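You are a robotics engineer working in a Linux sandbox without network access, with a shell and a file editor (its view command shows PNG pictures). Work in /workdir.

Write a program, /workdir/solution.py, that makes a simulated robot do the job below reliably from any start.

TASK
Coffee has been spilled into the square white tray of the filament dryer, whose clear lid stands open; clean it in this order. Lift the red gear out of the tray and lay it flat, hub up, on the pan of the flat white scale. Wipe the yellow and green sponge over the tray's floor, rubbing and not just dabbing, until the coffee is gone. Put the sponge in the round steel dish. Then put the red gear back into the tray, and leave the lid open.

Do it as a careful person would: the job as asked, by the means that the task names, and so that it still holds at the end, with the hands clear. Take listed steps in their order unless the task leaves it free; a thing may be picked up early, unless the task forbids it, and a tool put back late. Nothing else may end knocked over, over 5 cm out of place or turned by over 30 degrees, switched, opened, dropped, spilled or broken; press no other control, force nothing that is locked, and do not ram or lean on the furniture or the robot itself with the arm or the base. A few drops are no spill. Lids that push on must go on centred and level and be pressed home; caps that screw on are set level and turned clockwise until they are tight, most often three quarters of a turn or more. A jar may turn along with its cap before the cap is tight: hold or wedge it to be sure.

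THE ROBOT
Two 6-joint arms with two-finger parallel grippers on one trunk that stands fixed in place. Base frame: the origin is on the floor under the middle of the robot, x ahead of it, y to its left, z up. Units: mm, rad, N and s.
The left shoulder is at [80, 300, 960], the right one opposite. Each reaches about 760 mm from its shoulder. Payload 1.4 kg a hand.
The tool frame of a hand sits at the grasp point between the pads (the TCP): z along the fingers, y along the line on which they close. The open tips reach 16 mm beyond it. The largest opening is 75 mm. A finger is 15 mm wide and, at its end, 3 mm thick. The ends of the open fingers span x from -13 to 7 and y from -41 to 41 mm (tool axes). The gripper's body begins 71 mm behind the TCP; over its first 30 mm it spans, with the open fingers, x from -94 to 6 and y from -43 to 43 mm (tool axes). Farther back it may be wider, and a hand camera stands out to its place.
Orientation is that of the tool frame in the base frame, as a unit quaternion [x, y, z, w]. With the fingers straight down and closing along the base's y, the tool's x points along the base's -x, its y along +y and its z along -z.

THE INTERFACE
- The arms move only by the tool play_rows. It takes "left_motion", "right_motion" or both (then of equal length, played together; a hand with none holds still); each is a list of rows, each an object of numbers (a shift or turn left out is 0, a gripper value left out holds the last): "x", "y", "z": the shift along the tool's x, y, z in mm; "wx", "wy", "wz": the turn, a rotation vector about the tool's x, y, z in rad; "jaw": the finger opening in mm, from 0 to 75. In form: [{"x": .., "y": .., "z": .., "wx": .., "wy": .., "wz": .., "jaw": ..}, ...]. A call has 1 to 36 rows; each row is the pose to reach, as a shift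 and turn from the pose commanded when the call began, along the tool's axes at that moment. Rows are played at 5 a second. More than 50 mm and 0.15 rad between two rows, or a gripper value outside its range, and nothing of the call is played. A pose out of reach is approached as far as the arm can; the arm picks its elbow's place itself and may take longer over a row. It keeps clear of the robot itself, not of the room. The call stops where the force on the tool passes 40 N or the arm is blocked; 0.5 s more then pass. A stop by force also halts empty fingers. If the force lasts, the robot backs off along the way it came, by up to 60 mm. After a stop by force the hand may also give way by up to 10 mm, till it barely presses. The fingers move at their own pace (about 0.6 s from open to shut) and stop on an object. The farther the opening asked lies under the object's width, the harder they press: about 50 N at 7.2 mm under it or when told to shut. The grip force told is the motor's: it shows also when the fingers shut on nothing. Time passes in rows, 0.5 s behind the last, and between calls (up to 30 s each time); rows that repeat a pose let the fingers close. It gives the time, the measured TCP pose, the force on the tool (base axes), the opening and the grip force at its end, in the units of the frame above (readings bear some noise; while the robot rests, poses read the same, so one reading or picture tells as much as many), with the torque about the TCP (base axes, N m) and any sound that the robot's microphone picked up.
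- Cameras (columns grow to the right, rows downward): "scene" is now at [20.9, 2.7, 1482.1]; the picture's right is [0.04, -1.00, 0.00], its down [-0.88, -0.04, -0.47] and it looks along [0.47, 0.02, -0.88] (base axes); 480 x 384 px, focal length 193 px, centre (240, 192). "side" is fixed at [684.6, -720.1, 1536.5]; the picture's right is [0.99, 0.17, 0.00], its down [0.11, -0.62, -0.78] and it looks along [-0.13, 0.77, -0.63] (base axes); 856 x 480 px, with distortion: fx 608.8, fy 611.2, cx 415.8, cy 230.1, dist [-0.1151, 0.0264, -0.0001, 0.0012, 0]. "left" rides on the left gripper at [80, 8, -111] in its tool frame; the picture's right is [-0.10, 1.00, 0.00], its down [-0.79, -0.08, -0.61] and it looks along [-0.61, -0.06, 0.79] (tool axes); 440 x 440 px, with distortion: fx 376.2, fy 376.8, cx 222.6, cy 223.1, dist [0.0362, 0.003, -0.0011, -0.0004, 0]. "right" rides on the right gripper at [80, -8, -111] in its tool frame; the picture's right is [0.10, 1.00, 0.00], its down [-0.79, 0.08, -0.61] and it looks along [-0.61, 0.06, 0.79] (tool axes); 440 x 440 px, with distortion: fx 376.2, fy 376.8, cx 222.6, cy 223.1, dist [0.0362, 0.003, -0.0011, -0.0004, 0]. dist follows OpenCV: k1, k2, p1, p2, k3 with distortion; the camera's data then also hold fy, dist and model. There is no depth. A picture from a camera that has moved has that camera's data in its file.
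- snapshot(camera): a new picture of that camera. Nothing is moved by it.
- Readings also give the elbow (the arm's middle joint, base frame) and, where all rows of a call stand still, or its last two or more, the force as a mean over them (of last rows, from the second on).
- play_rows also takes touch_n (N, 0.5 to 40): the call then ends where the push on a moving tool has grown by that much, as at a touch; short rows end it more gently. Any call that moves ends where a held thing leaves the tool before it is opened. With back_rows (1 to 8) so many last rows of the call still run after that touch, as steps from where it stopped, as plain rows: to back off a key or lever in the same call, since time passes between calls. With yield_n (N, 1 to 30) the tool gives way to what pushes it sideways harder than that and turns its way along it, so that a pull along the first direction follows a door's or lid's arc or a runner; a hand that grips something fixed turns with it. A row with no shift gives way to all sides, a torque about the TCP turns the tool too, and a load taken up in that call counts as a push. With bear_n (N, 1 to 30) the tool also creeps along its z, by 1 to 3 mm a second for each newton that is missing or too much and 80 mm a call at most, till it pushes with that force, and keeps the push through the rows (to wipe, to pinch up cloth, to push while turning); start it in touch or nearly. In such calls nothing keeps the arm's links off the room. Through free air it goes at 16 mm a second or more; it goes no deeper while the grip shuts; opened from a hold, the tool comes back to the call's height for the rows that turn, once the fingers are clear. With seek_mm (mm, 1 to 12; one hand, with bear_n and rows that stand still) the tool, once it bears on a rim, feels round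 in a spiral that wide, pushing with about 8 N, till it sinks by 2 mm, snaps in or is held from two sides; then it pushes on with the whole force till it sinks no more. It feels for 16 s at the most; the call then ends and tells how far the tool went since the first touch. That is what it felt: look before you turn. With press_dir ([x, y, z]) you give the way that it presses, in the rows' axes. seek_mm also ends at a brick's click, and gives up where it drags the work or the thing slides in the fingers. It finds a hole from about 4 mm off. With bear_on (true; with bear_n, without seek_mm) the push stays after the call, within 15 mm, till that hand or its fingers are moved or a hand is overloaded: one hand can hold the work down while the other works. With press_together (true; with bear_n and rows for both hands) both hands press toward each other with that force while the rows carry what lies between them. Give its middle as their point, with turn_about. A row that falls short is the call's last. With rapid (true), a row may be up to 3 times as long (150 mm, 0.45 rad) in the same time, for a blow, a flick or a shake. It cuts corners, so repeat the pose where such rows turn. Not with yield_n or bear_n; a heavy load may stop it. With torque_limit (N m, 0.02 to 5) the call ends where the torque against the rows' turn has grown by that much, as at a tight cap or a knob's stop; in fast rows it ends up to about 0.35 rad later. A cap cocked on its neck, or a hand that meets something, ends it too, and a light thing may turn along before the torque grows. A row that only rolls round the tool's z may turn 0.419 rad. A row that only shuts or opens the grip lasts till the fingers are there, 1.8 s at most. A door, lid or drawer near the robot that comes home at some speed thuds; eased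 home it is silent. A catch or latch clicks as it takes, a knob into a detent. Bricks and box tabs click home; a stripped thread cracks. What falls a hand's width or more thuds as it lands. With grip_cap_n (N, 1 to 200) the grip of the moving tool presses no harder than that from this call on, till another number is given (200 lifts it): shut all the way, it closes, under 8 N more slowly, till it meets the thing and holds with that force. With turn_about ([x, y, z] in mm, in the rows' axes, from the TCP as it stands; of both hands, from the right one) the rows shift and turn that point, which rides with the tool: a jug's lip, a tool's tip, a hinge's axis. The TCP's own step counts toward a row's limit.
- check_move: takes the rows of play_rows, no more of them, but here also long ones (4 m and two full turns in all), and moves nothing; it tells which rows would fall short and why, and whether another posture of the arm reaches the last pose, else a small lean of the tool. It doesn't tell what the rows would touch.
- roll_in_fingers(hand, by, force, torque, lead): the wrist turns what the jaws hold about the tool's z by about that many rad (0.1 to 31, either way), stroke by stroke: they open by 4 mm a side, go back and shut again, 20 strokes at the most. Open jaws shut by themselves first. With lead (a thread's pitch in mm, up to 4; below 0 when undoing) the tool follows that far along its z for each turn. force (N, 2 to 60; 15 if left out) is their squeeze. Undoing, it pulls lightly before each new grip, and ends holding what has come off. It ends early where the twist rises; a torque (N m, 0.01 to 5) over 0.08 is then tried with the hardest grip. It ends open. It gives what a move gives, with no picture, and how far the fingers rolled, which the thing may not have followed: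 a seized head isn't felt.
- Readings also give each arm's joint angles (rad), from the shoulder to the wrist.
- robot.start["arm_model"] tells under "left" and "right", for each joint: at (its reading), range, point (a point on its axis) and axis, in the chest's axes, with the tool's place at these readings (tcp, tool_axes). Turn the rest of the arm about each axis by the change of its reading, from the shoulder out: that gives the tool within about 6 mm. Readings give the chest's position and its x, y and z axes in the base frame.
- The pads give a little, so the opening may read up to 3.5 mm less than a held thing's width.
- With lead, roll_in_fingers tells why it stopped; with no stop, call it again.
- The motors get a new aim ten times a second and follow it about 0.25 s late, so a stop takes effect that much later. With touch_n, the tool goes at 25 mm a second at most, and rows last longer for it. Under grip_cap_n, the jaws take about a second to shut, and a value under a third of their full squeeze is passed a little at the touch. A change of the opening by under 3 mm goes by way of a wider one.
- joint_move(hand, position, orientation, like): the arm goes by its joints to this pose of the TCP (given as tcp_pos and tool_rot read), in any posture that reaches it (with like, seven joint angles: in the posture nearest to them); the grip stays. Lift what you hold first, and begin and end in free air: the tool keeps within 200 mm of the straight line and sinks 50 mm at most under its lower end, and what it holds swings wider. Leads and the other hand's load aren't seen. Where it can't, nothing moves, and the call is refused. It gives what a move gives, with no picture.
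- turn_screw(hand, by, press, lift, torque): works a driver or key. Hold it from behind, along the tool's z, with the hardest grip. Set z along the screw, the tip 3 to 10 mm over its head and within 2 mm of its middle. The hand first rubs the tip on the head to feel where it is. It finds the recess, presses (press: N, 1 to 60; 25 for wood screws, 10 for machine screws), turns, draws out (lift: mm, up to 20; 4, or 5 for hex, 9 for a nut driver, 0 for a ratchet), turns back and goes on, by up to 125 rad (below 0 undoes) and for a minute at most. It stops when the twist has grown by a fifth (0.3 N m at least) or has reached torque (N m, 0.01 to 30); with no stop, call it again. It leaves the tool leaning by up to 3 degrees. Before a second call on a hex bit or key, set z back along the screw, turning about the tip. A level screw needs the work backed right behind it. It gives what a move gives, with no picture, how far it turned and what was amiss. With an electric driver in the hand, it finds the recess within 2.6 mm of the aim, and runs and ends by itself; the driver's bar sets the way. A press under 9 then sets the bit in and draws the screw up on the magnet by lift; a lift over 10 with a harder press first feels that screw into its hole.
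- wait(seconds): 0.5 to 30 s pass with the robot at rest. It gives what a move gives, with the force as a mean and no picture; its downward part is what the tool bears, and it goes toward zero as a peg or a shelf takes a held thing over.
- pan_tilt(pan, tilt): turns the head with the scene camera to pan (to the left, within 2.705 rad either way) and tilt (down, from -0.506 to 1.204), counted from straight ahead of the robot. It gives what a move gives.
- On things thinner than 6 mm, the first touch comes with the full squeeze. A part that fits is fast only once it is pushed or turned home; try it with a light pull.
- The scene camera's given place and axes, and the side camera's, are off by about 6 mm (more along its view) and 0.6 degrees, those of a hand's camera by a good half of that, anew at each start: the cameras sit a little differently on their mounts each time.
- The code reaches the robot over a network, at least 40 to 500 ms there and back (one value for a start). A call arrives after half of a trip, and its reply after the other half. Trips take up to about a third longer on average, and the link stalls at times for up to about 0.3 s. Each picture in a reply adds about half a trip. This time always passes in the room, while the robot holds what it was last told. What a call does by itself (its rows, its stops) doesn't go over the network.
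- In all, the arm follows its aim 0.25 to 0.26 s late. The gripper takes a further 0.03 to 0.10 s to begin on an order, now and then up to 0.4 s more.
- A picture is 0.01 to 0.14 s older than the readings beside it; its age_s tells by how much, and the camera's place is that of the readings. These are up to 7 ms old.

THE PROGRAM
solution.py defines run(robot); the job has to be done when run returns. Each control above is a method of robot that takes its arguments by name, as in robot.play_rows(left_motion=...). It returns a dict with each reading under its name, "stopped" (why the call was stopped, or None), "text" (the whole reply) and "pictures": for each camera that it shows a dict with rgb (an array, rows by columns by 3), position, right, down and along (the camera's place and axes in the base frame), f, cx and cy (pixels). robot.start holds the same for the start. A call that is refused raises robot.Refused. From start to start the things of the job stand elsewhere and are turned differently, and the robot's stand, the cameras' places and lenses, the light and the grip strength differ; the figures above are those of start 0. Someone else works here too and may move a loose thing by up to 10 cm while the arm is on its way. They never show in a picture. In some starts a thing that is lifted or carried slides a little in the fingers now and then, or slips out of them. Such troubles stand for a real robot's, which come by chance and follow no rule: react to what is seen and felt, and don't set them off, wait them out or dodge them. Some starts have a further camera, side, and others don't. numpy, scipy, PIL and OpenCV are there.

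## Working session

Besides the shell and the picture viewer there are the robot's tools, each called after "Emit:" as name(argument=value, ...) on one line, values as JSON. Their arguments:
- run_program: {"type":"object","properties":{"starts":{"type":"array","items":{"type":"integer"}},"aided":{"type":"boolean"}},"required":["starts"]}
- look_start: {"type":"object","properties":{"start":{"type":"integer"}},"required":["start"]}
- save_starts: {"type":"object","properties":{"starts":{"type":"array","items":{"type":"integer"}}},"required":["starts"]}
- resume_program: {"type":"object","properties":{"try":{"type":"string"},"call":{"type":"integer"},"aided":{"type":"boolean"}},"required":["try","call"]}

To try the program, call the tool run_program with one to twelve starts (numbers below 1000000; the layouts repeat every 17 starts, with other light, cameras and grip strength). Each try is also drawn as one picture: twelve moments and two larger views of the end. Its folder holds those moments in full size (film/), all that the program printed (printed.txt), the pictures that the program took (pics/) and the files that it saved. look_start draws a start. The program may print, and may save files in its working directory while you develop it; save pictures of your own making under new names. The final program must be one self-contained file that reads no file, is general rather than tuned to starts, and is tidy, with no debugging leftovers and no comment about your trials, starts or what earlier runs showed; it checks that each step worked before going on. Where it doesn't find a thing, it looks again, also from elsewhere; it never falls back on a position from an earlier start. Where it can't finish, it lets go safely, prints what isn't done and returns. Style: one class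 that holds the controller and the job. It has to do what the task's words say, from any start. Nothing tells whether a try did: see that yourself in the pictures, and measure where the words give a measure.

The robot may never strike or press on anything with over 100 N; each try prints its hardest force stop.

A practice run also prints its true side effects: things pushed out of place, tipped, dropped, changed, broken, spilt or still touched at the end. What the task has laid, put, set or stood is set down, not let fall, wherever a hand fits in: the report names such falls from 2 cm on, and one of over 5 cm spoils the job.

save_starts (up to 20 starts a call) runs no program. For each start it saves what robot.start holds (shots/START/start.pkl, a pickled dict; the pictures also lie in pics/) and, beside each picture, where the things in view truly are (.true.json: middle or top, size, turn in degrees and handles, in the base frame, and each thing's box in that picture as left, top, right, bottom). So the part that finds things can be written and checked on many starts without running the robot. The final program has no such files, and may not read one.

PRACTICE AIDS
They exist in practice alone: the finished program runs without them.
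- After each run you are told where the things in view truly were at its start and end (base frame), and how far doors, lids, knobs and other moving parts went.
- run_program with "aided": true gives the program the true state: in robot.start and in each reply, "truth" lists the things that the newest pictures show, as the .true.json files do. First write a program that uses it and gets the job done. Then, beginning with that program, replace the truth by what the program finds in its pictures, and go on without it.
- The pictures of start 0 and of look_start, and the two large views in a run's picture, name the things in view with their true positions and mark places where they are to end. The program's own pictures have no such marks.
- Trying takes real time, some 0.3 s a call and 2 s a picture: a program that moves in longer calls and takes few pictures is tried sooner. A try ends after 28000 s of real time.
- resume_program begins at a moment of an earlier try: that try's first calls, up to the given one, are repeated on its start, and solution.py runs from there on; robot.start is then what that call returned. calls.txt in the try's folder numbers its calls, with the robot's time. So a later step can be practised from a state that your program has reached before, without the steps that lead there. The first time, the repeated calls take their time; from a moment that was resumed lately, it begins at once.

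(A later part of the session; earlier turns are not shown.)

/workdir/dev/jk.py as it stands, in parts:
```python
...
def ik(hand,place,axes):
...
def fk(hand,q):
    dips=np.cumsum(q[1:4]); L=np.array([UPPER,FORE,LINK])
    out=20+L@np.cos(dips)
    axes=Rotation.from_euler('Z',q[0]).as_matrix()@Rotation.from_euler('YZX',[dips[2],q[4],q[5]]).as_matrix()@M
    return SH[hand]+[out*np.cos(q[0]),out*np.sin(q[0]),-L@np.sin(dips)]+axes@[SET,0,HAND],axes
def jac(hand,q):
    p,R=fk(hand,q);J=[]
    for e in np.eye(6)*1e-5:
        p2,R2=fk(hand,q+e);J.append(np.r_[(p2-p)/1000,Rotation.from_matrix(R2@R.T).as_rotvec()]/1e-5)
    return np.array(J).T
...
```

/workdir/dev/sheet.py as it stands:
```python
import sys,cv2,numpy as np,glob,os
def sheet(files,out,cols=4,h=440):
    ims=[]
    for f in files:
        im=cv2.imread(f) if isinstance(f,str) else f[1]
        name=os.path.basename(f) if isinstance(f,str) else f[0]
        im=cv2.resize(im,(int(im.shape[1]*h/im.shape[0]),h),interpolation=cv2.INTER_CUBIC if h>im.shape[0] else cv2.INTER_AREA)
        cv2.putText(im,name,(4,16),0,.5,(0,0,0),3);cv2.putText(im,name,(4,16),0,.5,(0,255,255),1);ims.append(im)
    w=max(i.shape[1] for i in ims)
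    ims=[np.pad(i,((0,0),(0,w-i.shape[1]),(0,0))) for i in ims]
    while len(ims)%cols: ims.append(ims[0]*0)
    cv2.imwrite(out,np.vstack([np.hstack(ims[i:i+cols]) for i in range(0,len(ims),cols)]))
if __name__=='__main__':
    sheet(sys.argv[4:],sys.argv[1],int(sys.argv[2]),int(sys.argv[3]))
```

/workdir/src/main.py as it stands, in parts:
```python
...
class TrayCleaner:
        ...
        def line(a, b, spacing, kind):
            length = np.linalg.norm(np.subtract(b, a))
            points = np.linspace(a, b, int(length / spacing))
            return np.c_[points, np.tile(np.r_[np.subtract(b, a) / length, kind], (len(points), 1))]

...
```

View /workdir/v/a.png

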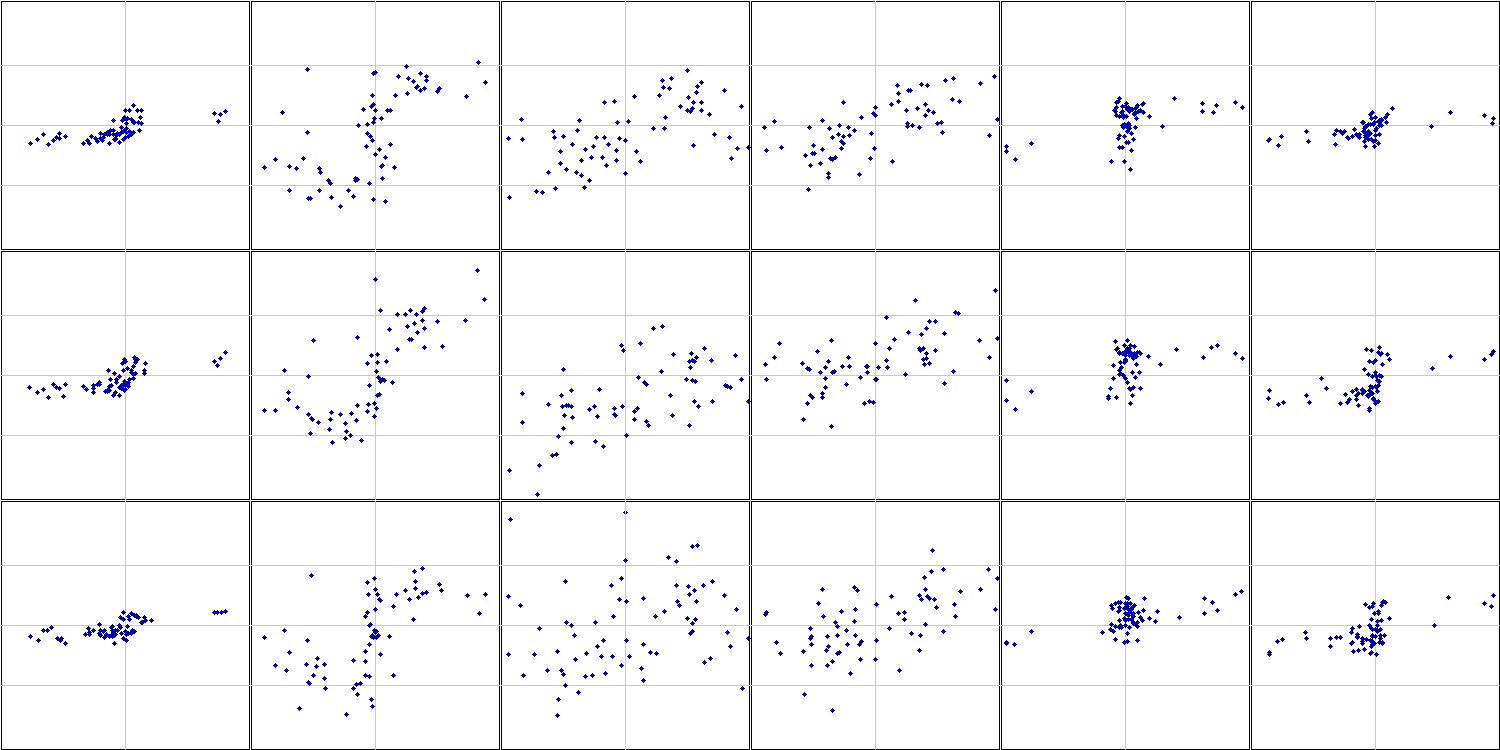

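```bash
cd /workdir; cat > dev/lagfit.py <<'E'
import sys;sys.path.insert(0,'dev')
from jk import *
import pickle,cv2
np.set_printoptions(precision=4,suppress=True,linewidth=200)
im=np.full((750,1500,3),255,np.uint8)
for i,s in enumerate((201,203,210)):
    D=pickle.load(open(f'runs/008_start{s}/lag.pkl','rb'));L=pickle.load(open(f'runs/008_start{s}/log.pkl','rb'))
    qc=np.array([ik('right',*d[0]) for d in D]);qi=np.array([ik('right',*d[1]) for d in D])
    q=np.array([r['right_joint angles'] for t,r in L[1:]])[:,[0,1,3,4,5,6]]*[1,1,1,1,-1,1]+[0,-np.pi/2,-.2401,.2401,np.pi/2,0]
    print(np.median(qi-q,0),(qi-q).std(0))
    tau=np.array([jac('right',qq).T@np.r_[d[2],d[3]] for qq,d in zip(q,D)])
    lag=qc-q;dq=np.diff(q,axis=0,prepend=q[:1])
    for j in range(6):
        k=np.polyfit(lag[:,j],tau[:,j],1)
        cx,cy=125+250*j,125+250*i
        cv2.rectangle(im,(cx-124,cy-124),(cx+124,cy+124),(0,0,0));cv2.line(im,(cx,cy-124),(cx,cy+124),(200,200,200))
        for t in (-.02,0,.02):cv2.line(im,(cx-124,int(cy+t*3000)),(cx+124,int(cy+t*3000)),(200,200,200))
        for a,b,e in zip(dq[:,j],lag[:,j],q[:,2]): cv2.circle(im,(int(cx+22*np.arcsinh(a/.005)),int(cy-3000*b)),2,(200,0,0) if e>.65 else (0,0,220),-1)
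        m=np.abs(dq[:,j])>.006
        f=np.polyfit(np.sign(dq[m,j]),lag[m,j],1)
        print(s,j,'k',k.round(2),'fric,sag',f,'res',np.std(lag[m,j]-np.polyval(f,np.sign(dq[m,j]))).round(4))
cv2.imwrite('v/a.png',im)
E
python3 dev/lagfit.py
```

```text
[-0.0001 -0.0007  0.0022 -0.001   0.0001 -0.0001] [0.0007 0.0012 0.0025 0.0021 0.0011 0.001 ]
201 0 k [-61.07  -0.02] fric,sag [ 0.0037 -0.001 ] res 0.0013
201 1 k [12.28  0.34] fric,sag [ 0.014  -0.0016] res 0.0082
201 2 k [-96.5    0.18] fric,sag [ 0.0077 -0.0003] res 0.0072
201 3 k [68.04  0.27] fric,sag [ 0.0066 -0.0016] res 0.0051
201 4 k [4.54 0.03] fric,sag [ 0.0067 -0.0016] res 0.0025
201 5 k [-8.05  0.02] fric,sag [ 0.003  -0.0008] res 0.0017
[ 0.     -0.0008  0.002  -0.0009 -0.0002 -0.0003] [0.0006 0.0012 0.0025 0.0022 0.0013 0.0009]
203 0 k [-62.4    0.08] fric,sag [ 0.0041 -0.0005] res 0.0018
203 1 k [12.27  0.31] fric,sag [0.0146 0.0017] res 0.007
203 2 k [-65.42  -0.18] fric,sag [ 0.0084 -0.0067] res 0.0095
203 3 k [41.76  0.05] fric,sag [0.0058 0.0038] res 0.0069
203 4 k [6.49 0.04] fric,sag [ 0.0072 -0.0003] res 0.0021
203 5 k [-10.26   0.02] fric,sag [ 0.0058 -0.001 ] res 0.0021
[-0.0003 -0.001   0.0022 -0.0016  0.0004 -0.0002] [0.0006 0.0012 0.0023 0.0021 0.0012 0.0009]
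210 0 k [-61.66   0.1 ] fric,sag [0.0033 0.    ] res 0.0017
210 1 k [12.6   0.39] fric,sag [ 0.0123 -0.0021] res 0.008
210 2 k [-40.01   0.29] fric,sag [0.0071 0.001 ] res 0.0116
210 3 k [18.39  0.16] fric,sag [ 0.0069 -0.0001] res 0.0079
210 4 k [7.62 0.04] fric,sag [0.0054 0.0004] res 0.0027
210 5 k [-8.72  0.03] fric,sag [0.0059 0.0004] res 0.0025
```

View /workdir/v/a.png

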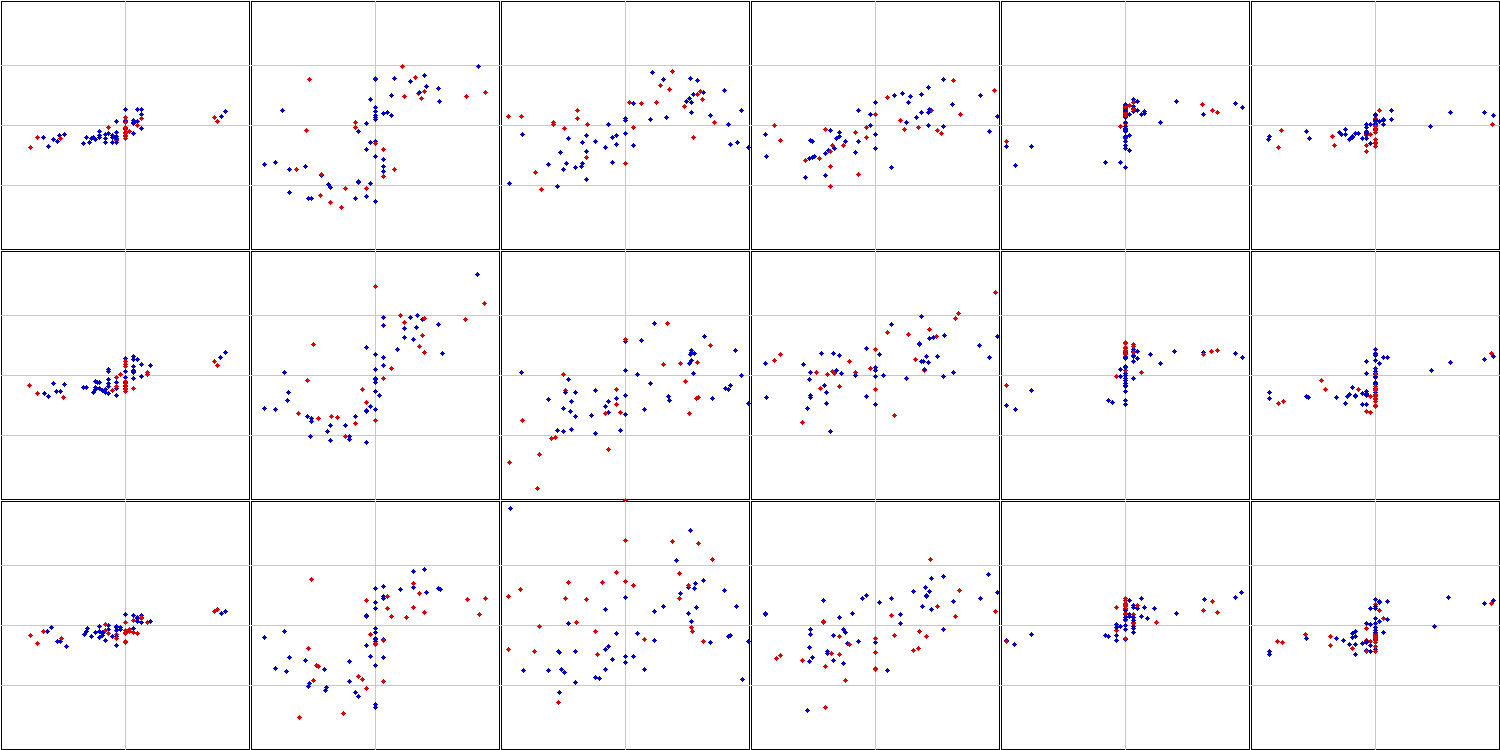

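```bash
cd /workdir; cat > dev/lagfit2.py <<'E'
import sys;sys.path.insert(0,'dev')
from jk import *
import pickle,cv2
from scipy.optimize import least_squares
np.set_printoptions(precision=4,suppress=True,linewidth=200)
im=np.full((750,1500,3),255,np.uint8)
for i,s in enumerate((201,203,210)):
    D=pickle.load(open(f'runs/008_start{s}/lag.pkl','rb'));L=pickle.load(open(f'runs/008_start{s}/log.pkl','rb'))
    p0=np.array(L[0][1]['right_tcp_pos']);R0=Rotation.from_quat(L[0][1]['right_tool_rot']).as_matrix()
    q=np.array([r['right_joint angles'] for t,r in L[1:]])[:,[0,1,3,4,5,6]]*[1,1,1,1,-1,1]+[0,-np.pi/2-.0008,-.238,.239,np.pi/2,0]
    tau=np.array([jac('right',qq).T@np.r_[d[2],d[3]] for qq,d in zip(q,D)])
    def lagof(x):
        E=Rotation.from_rotvec(x[:3]).as_matrix()
        return np.array([ik('right',p0+x[3:]+E@(d[0][0]-p0),E@d[0][1]) for d in D])-q
    dq=np.diff(q,axis=0,prepend=q[:1]);mv=(np.abs(dq)>.006)&(np.abs(dq)<.15)
    def res(x):
        l=lagof(x[:6]);return ((l-x[6:12]*np.sign(dq)-x[12:])*mv).ravel()
    x=least_squares(lambda x:np.r_[res(x),x[12:]*.3],np.zeros(18),loss='soft_l1',f_scale=.003).x
    print(s,'start',p0,np.degrees(Rotation.from_matrix(R0@np.diag([-1,1,-1])).as_rotvec()),'off',np.degrees(x[:3]),x[3:6],'\n fric',x[6:12],'sag',x[12:],'\n res',np.sqrt((res(x).reshape(-1,6)**2).sum(0)/mv.sum(0)))
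    lag=lagof(x[:6])
    print(' k',[np.polyfit(lag[:,j],tau[:,j],1).round(2).tolist() for j in range(6)])
    for j in range(6):
        cx,cy=125+250*j,125+250*i
        cv2.rectangle(im,(cx-124,cy-124),(cx+124,cy+124),(0,0,0));cv2.line(im,(cx,cy-124),(cx,cy+124),(200,200,200))
        for t in (-.02,0,.02):cv2.line(im,(cx-124,int(cy+t*3000)),(cx+124,int(cy+t*3000)),(200,200,200))
        for a,b,e in zip(dq[:,j],lag[:,j],q[:,2]): cv2.circle(im,(int(cx+22*np.arcsinh(a/.005)),int(cy-3000*b)),2,(200,0,0) if e>.65 else (0,0,220),-1)
cv2.imwrite('v/a.png',im)
E
python3 dev/lagfit2.py
```

```text
201 start [ 398.1 -302.9  884.7] [-0.4584 -0.3438 -0.1146] off [ 0.4412  0.1978 -0.1412] [ 1.2004  1.4011 -3.8243] 
 fric [0.0035 0.0158 0.0077 0.0064 0.0088 0.0022] sag [-0.      0.0103 -0.0055 -0.0063  0.      0.0046] 
 res [0.0011 0.0081 0.0059 0.0043 0.0022 0.0014]
 k [[-59.8, 0.04], [12.8, 0.16], [-113.65, -0.51], [75.16, 0.57], [2.81, 0.02], [-7.4, 0.07]]
203 start [ 396.4 -300.8  884.3] [0.3438 0.1146 0.    ] off [0.1015 0.4653 0.2384] [-1.8605  0.2986 -1.6868] 
 fric [0.0036 0.0153 0.0094 0.0055 0.0081 0.0047] sag [ 0.      0.0035 -0.0005  0.0039  0.     -0.0048] 
 res [0.0016 0.0064 0.0086 0.0064 0.0015 0.0021]
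 k [[-61.17, 0.16], [11.34, 0.27], [-63.4, 0.14], [40.67, 0.05], [6.18, 0.04], [-9.65, -0.0]]
210 start [ 397.7 -302.4  884.7] [-0.3438 -0.2292  0.1146] off [ 0.3094 -0.5483  0.0123] [ 3.1257  0.0762 -0.1314] 
 fric [0.0031 0.0147 0.0084 0.0063 0.0108 0.0034] sag [-0.      0.0073 -0.0185  0.0011 -0.      0.0021] 
 res [0.0018 0.0081 0.0089 0.0066 0.0027 0.0032]
 k [[-64.63, 0.1], [12.01, 0.27], [-61.32, -0.98], [29.48, 0.11], [5.27, 0.01], [-7.37, 0.06]]
```

```bash
cd /workdir; cat > dev/lagfit3.py <<'E'
import sys;sys.path.insert(0,'dev')
from jk import *
import pickle
np.set_printoptions(precision=1,suppress=True,linewidth=200)
F=np.array([.0037,.015,.008,.0065,.007,.005])
for i,s in enumerate((201,203,210)):
    D=pickle.load(open(f'runs/008_start{s}/lag.pkl','rb'))
    qc=np.array([ik('right',*d[0]) for d in D]);q=np.array([ik('right',*d[1]) for d in D])
    P=np.array([d[1][0] for d in D]);C=np.array([d[0][0] for d in D])
    big=np.linalg.norm(np.diff(C,axis=0),axis=1)>45
    E={'abs':(P-C)[1:],'rel':np.diff(P-C,axis=0)}
    pred=np.clip(q[:-1],qc[1:]-F,qc[1:]+F)
    E['model']=P[1:]-np.array([fk('right',x)[0] for x in pred])
    for k,e in E.items(): print(s,k,'small rms',np.sqrt((e[~big]**2).mean(0)),'max',np.abs(e[~big]).max(0),'| big rms',np.sqrt((e[big]**2).mean(0)),'max',np.abs(e[big]).max(0))
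    if s==210:
        np.set_printoptions(precision=1,suppress=True)
        for k in range(1,22): print((qc[k]-qc[k-1])[1:4]*1000,(q[k]-q[k-1])[1:4]*1000,(qc[k]-q[k])[1:4]*1000,E['abs'][k-1],E['model'][k-1],q[k,2].round(2))
E
python3 dev/lagfit3.py
```

```text
201 abs small rms [1.9 1.8 7.6] max [ 4.7  3.9 18.5] | big rms [1.4 2.1 6. ] max [3.  4.3 8.9]
201 rel small rms [2.2 1.5 8. ] max [ 7.3  4.9 25.9] | big rms [2.  2.1 9.9] max [ 4.1  4.2 18.1]
201 model small rms [1.2 0.9 2.9] max [ 3.4  2.  10.5] | big rms [2.  1.1 5.6] max [ 3.1  1.7 16.1]
203 abs small rms [1.9 1.8 7.4] max [ 5.2  3.7 13.7] | big rms [1.2 2.8 5.1] max [2.8 3.4 6.6]
203 rel small rms [1.9 1.6 6.9] max [ 5.3  4.6 19.8] | big rms [1.6 3.1 8.9] max [ 2.9  6.4 14.1]
203 model small rms [1.2 0.9 2.6] max [2.6 2.1 7.8] | big rms [1.9 1.5 3.4] max [4.6 2.7 8.9]
210 abs small rms [1.9 1.3 7.3] max [ 4.9  3.7 16.6] | big rms [1.3 1.9 6.3] max [ 2.5  3.  11. ]
210 rel small rms [2.1 1.4 7.6] max [ 5.6  4.  22.6] | big rms [2.3 2.3 8.7] max [ 5.1  4.7 17.8]
210 model small rms [1.2 0.8 2.6] max [3.1 2.2 6.2] | big rms [2.3 0.8 6.5] max [ 5.1  1.5 18.2]
[ 13.4 -49.4  36.7] [  4.7 -24.6  25. ] [ 6.1 -3.4  0.1] [0.  0.5 2.2] [-1.1 -0.5 -1.7] 0.49
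[  9.5 -19.7   9.6] [ 13.8 -37.5  18.3] [ 1.7 14.4 -8.6] [ 1.7 -0.1  4.9] [ 0.3  1.1 -1.4] 0.45
[ 24.8 -42.3  18.5] [ 17.5 -27.8  12.9] [ 9.  -0.1 -3. ] [0.6 0.9 4.7] [-1.1 -0.1 -1.6] 0.43
[-21.2  40.1 -19.7] [ 4.7 17.5 -6.7] [-16.8  22.5 -16. ] [-0.6  0.2 -3.6] [0.8 0.9 1.3] 0.44
[-89.  126.9  -8.9] [-78.1 134.9 -21. ] [-27.7  14.4  -3.9] [ -0.3   2.2 -11. ] [ 0.5 -0.2 -4.8] 0.58
[ 43.5  24.5 -70.2] [  5.7  25.7 -65.4] [10.2 13.2 -8.7] [ 2.8 -1.6  9.3] [ 0.6  1.3 -1.2] 0.6
[-35.9  86.7 -49.4] [ -0.8  86.9 -44.8] [-24.9  13.  -13.4] [ -2.9   2.4 -10.4] [-2.  -0.3 -4.3] 0.69
[-19.5 -47.5  66.6] [-23.2 -35.3  55.4] [-21.3   0.8  -2.1] [ -3.    1.4 -11.5] [-0.5  0.3 -1.2] 0.66
[-36.7 -11.7  49.6] [-41.2  -5.8  41.6] [-16.8  -5.1   5.9] [ -1.3   2.4 -10.4] [ 0.4 -0.2 -0. ] 0.65
[-139.7  408.4 -805.7] [-154.5  398.  -795.3] [-2.   5.3 -4.4] [ 0.1 -2.3  0.1] [ 0.7 -0.9  7.3] 1.05
[-2.3  2.8 -0.4] [-0.3  0.3  0.3] [-4.   7.8 -5.1] [ 0.5 -2.  -0.2] [-0.2 -0.4  0.1] 1.05
[-22.8   4.4  18.7] [-5.8  9.3  4. ] [-21.    2.9   9.6] [  0.3  -1.6 -10. ] [-1.4  0.  -5.2] 1.06
[ -3.4 -24.3  27.2] [-4.8 -5.2 24.9] [-19.7 -16.2  11.9] [ -3.7   0.4 -16.6] [-1.8 -1.3 -5.3] 1.05
[  5.4  34.9 -39.9] [ -2.2  14.3 -20.8] [-12.1   4.4  -7.1] [-1.4 -1.4 -6.8] [-0.8  0.3 -0.2] 1.07
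[-121.3  108.2  677.8] [-124.4  123.7  655.2] [ -9.  -11.   15.5] [-0.8  1.5 -6.5] [-3.   1.5 -2.1] 1.19
[ -8.6 -20.7  29.3] [ -5.8 -14.5  36.4] [-11.9 -17.3   8.4] [-4.9  1.2 -9.7] [-2.2  0.1 -1. ] 1.18
[  9.9  12.7 -22.6] [  0.3   0.4 -14.8] [-2.3 -5.   0.7] [-1.6  0.9 -2.4] [ 1.5 -0.3 -0. ] 1.18
[  1.3 -30.   28.4] [ -1.  -23.7  20.6] [  0.  -11.4   8.5] [-1.3  1.4 -2.8] [-0.5  0.1 -0.4] 1.15
[ 61.8  -5.8 -56.4] [ 50.2  -6.5 -44.1] [ 11.7 -10.6  -3.8] [-2.6  0.8  2.3] [-0.8 -0.5 -2.2] 1.15
[ 281.7 -486.7   20.1] [ 289.5 -507.    19.9] [ 3.8  9.6 -3.6] [2.5 0.2 5. ] [ 0.7 -0.5 -1.3] 0.64
[-12.3  37.8 -25.6] [  1.4  26.1 -17. ] [ -9.8  21.3 -12.2] [ 1.6 -0.4  0.5] [ 1.6 -2.2  3.1] 0.67
```

```bash
cd /workdir; cat > dev/lagfit4.py <<'E'
import sys;sys.path.insert(0,'dev')
from jk import *
import pickle
from scipy.optimize import least_squares
np.set_printoptions(precision=1,suppress=True,linewidth=200)
F=np.array([3.7,15,8,6.5,7,5])
for i,s in enumerate((201,203,210)):
    D=pickle.load(open(f'runs/008_start{s}/lag.pkl','rb'))
    qc=np.array([ik('right',*d[0]) for d in D]);q=np.array([ik('right',*d[1]) for d in D])
    P=np.array([d[1][0] for d in D]);C=np.array([d[0][0] for d in D])
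    big=np.linalg.norm(np.diff(C,axis=0),axis=1)>45
    J=np.array([jac('right',x) for x in q]);reach=(np.hypot(P[:,0]-60,P[:,1]+300)[1:]-600)/100
    def res(x):
        f=np.tile(x[:6],(len(reach),1))/1000;f[:,1]+=x[12]*reach/1000;b=np.tile(x[6:12],(len(reach),1))/1000;b[:,1]+=x[13]*reach/1000
        pred=np.clip(q[:-1],qc[1:]-b-f,qc[1:]-b+f)
        e=np.einsum('nij,nj->ni',J[1:],q[1:]-pred)*[1000,1000,1000,200,200,200]
        return e[~big]
    x=least_squares(lambda x:np.r_[res(x).ravel(),(x[:6]-F)*.1,x[6:]*.1],np.r_[F,np.zeros(8)]).x
    print(s,'f',x[:6],'b',x[6:12],'per100',x[12:],'rms',np.sqrt((res(x)**2).mean(0)),'reach',reach.min().round(1),reach.max().round(1))
E
python3 dev/lagfit4.py
```

```text
201 f [ 3.9 16.5  6.   5.8  8.5  4.1] b [-0.3 -2.5 -2.8 -0.6 -2.1  0.4] per100 [2.2 0.5] rms [0.8 0.7 1.5 0.3 0.8 0.4] reach -1.5 1.1
203 f [ 4.1 17.6  9.1  4.7  7.1  7.3] b [-0.4 -0.  -5.9  2.5  1.8 -0.3] per100 [ 0.7 -0. ] rms [0.8 0.8 1.5 0.3 0.7 0.3] reach -1.5 1.1
210 f [ 2.6 16.8  9.2  6.5  4.2  6.7] b [-0.3 -1.8 -2.8 -0.2  1.8  0.6] per100 [ 0.9 -0.5] rms [1.  0.6 1.7 0.4 0.9 0.4] reach -1.5 1.1
```

```bash
cd /workdir; python3 - <<'E'
import pickle,numpy as np
L=pickle.load(open('runs/007_start202/log.pkl','rb'))
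for tag,r in L[73:104]:
    if 'left_tcp_pos' in r: print(tag,r['left_tcp_pos'],r['left_ft_force'],r['right_ft_force'],r['right_opening'],(r.get('stopped') or '')[:40])
L=pickle.load(open('runs/007_start203/log.pkl','rb'))
for tag,r in L[24:36]:
    if 'left_tcp_pos' in r: print(tag,r['right_tcp_pos'],r['right_ft_force'],(r.get('stopped') or '')[:40])
E
grep -n "grip\|find gear\|find sponge\|stopped" runs/007_start202/log.txt | cut -c1-150
```

```text
73 rise<let_go [369.1, 163.3, 891.3] [1.0, -0.7, -1.5] [1.5, -0.6, 0.3] 74.8 
75 park<put_gear [289.5, 318.6, 958.9] [3.2, 0.6, -0.2] [0.1, 0.1, 0.3] 74.8 
78 register<wipe [289.7, 319.0, 960.0] [1.4, -0.2, -0.7] [-5.9, -4.6, -2.5] 74.8 
80 park<wipe [289.8, 319.1, 960.3] [0.5, -0.5, -0.1] [2.1, 0.2, 0.1] 74.8 
82 take_sponge<with_sponge [289.9, 319.2, 960.4] [1.2, 0.2, -1.2] [-3.3, -2.9, -0.1] 74.8 
84 take_sponge<with_sponge [289.9, 319.2, 960.5] [1.3, 0.5, -1.0] [-4.7, -2.9, 0.4] 74.8 
85 take_sponge<with_sponge [289.9, 319.3, 960.5] [1.2, 0.0, -0.6] [1.0, 0.5, 1.2] 74.8 
86 take_sponge<with_sponge [289.9, 319.3, 960.5] [1.3, 0.5, -0.5] [-0.3, 0.5, 0.7] 74.8 
88 take_sponge<with_sponge [289.9, 319.3, 960.5] [0.4, -1.1, -0.9] [-0.2, 1.4, 1.5] 74.8 
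90 take_sponge<with_sponge [289.9, 319.3, 960.6] [0.8, -0.2, -0.7] [-0.8, 1.1, 2.7] 74.8 
91 take_sponge<with_sponge [289.9, 319.4, 960.6] [1.4, -0.1, -0.6] [-0.6, 0.1, 2.2] 74.8 
92 take_sponge<with_sponge [289.9, 319.4, 960.7] [0.6, 0.7, -0.9] [1.7, 1.1, 1.0] 74.7 
93 take_sponge<with_sponge [290.0, 319.4, 960.7] [0.6, -1.1, -0.5] [2.7, 2.6, -1.3] 74.8 
95 grip<take_sponge [290.1, 319.1, 960.7] [0.2, -0.3, -0.2] [-2.0, -0.8, 0.9] 37.7 stopped in row 3 (right hand): the held 
96 rise<take_sponge [290.0, 319.2, 960.7] [-0.5, 0.9, 0.6] [0.6, -0.4, -1.9] 36.3 
97 rise<take_sponge [290.0, 319.2, 960.7] [0.7, -0.7, -0.2] [2.2, 1.2, -0.6] 36.3 
98 carry_sponge<rub [290.0, 319.2, 960.7] [0.9, -0.3, -1.0] [-8.1, -4.3, -1.9] 36.3 
99 carry_sponge<rub [290.0, 319.2, 960.7] [0.1, -0.4, -0.6] [1.3, 0.7, 2.0] 36.3 
100 rub<with_sponge [290.0, 319.2, 960.7] [0.6, 0.8, 0.7] [5.8, 3.1, 0.3] 36.3 
101 rub<with_sponge [290.0, 319.2, 960.7] [0.0, -0.6, -0.4] [5.8, 3.8, 4.6] 36.4 
103 rub<with_sponge [290.0, 319.0, 960.7] [0.3, 0.0, -0.1] [3.9, 2.2, 0.2] 37.7 stopped in row 14 (right hand): the held
24 touch_down<take_gear [323.1, -340.0, 951.9] [2.8, 0.5, 0.0] 
25 touch_down<take_gear [323.1, -340.0, 951.9] [2.1, 0.5, 0.1] 
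27 grip<take_gear [323.0, -340.0, 951.9] [2.8, 0.5, -0.3] 
28 rise<carry_gear [323.0, -340.0, 951.9] [2.9, 0.8, -0.2] 
29 rise<carry_gear [323.3, -339.8, 951.8] [1.0, 0.1, 0.0] stopped in row 4 (left hand): the force 
30 grip<let_go [323.3, -339.6, 951.8] [-0.3, -0.3, 0.5] 
31 rise<let_go [323.3, -339.6, 951.8] [0.9, 0.0, -0.3] stopped in row 4 (left hand): the force 
33 rise<park [323.3, -339.6, 951.8] [0.5, 1.1, -0.1] stopped in row 3 (left hand): the force 
34 park<put_gear [323.3, -339.6, 951.8] [-0.6, 0.0, 1.0] 
12:    find gear [570.2,130.3,809.]
14:    find sponge [540.6,-138.2,760.] 161.43
39:    grip 25 0 14.30 28.50 [567.9,131.5,835.6] None
55:    grip 39 36.00 35.60 0.10 [381.4,155.3,800.6] None
61:    find gear [362.4,148.7,778.]
82:    grip 58 0 14.30 33.90 [361.5,151.3,803.9] None
97:    grip 71 36.00 35.30 0.10 [374.8,155.5,802.4] None
103:    find gear [373.8,161.4,778.]
114:    find sponge [540.5,-138.1,760.] 162.41
134:    grip 95 36.00 37.70 8.60 [538.,-133.7,778.3] stopped in row 3 (right hand): the held thing left the tool; the commanded pose is now the measur
141:103 195.7s r rub<with_sponge to [567.,59.,829.] d 0.00 err [8.6,6.5,1.6] 3.50 F [3.9,2.2,0.2] jaw 37.70 8.80 stopped in row 14 (right hand): the h
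210:    grip 158 75.00 74.90 0.00 [702.3,-80.2,792.] None
216:    find sponge [712.3,-74.2,772.] 20.06
218:    find gear [373.8,161.4,778.]
233:    grip 174 0 14.60 28.20 [371.1,167.1,801.3] None
244:    grip 185 36.00 35.50 0.10 [569.8,101.,833.] None
251:    find gear [577.,101.4,809.]
```

View /workdir/runs/007_start202/film.png

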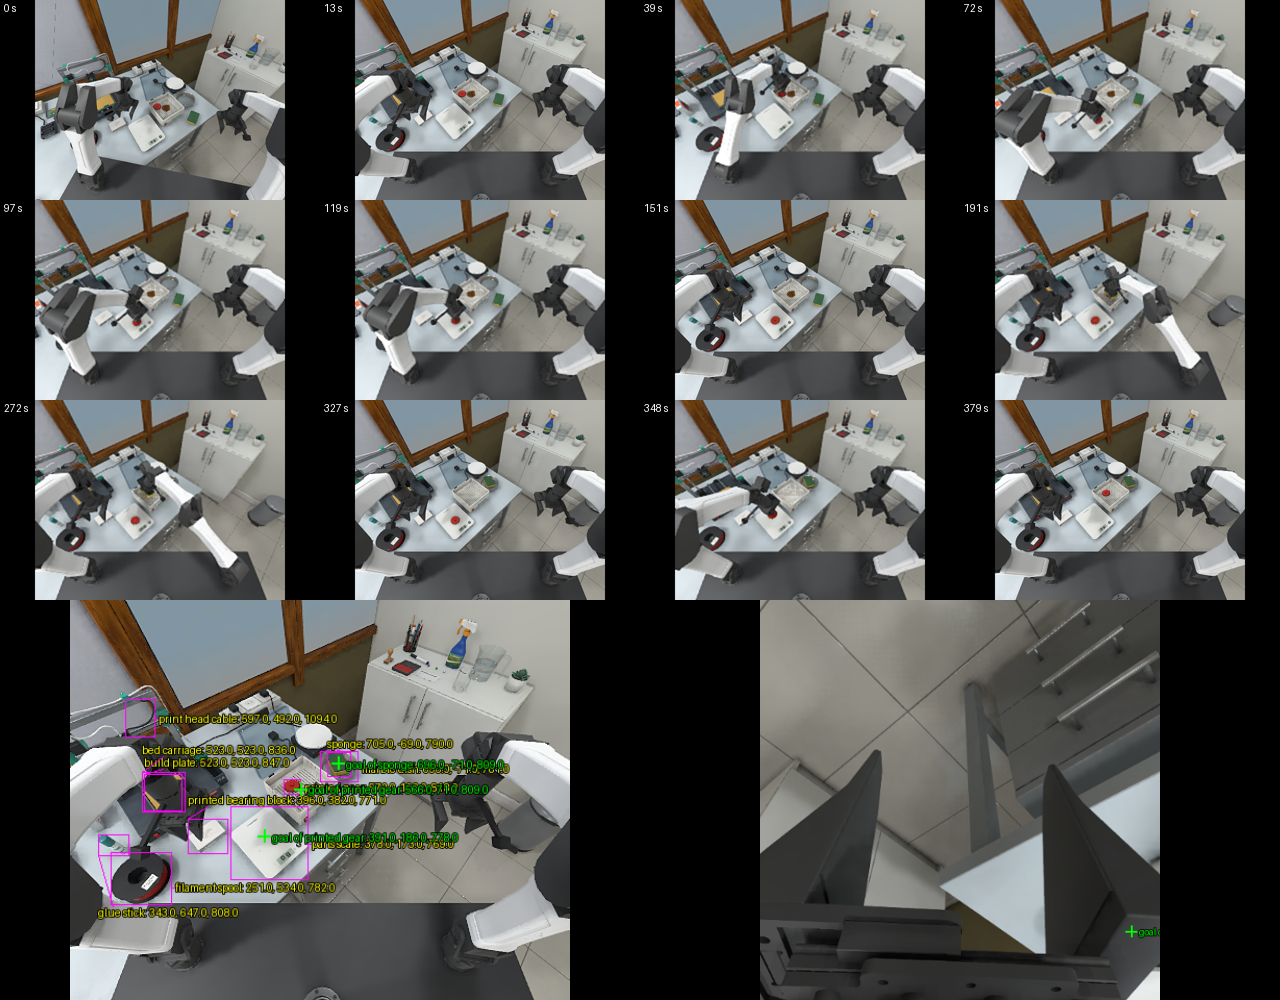

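```bash
cd /workdir; ls runs/007_start202/pics/*.png | sed 's/.*\///' | tr '\n' ' ' | cut -c400-; 
```

```text
t.png 091_scene.png 092_scene.png 094_right.png 097_scene.png 099_right.png 104_right.png 106_right.png 112_right.png 122_right.png 129_right.png 133_right.png 145_left.png 151_right.png 155_right.png 169_left.png 173_scene.png 175_scene.png 177_scene.png 183_right.png 184_scene.png 190_scene.png 191_scene.png 193_left.png 196_left.png 198_left.png 200_left.png 207_left.png 217_left.png 220_scene.png 
```

```bash
cd /workdir; P=runs/007_start202/pics; python3 - <<'E'
import sys;sys.path.insert(0,'dev')
from sheet import sheet
import cv2
P='runs/007_start202/pics/'
crop=lambda n:(n,cv2.imread(P+n)[70:200,220:350])
sheet([P+n for n in ('112_right.png','122_right.png','133_right.png','145_left.png','169_left.png','183_right.png')]+[crop(n) for n in ('097_scene.png','173_scene.png','177_scene.png','184_scene.png','190_scene.png','220_scene.png')],'v/a.png',4,380)
E
```

```text
(no output)
```

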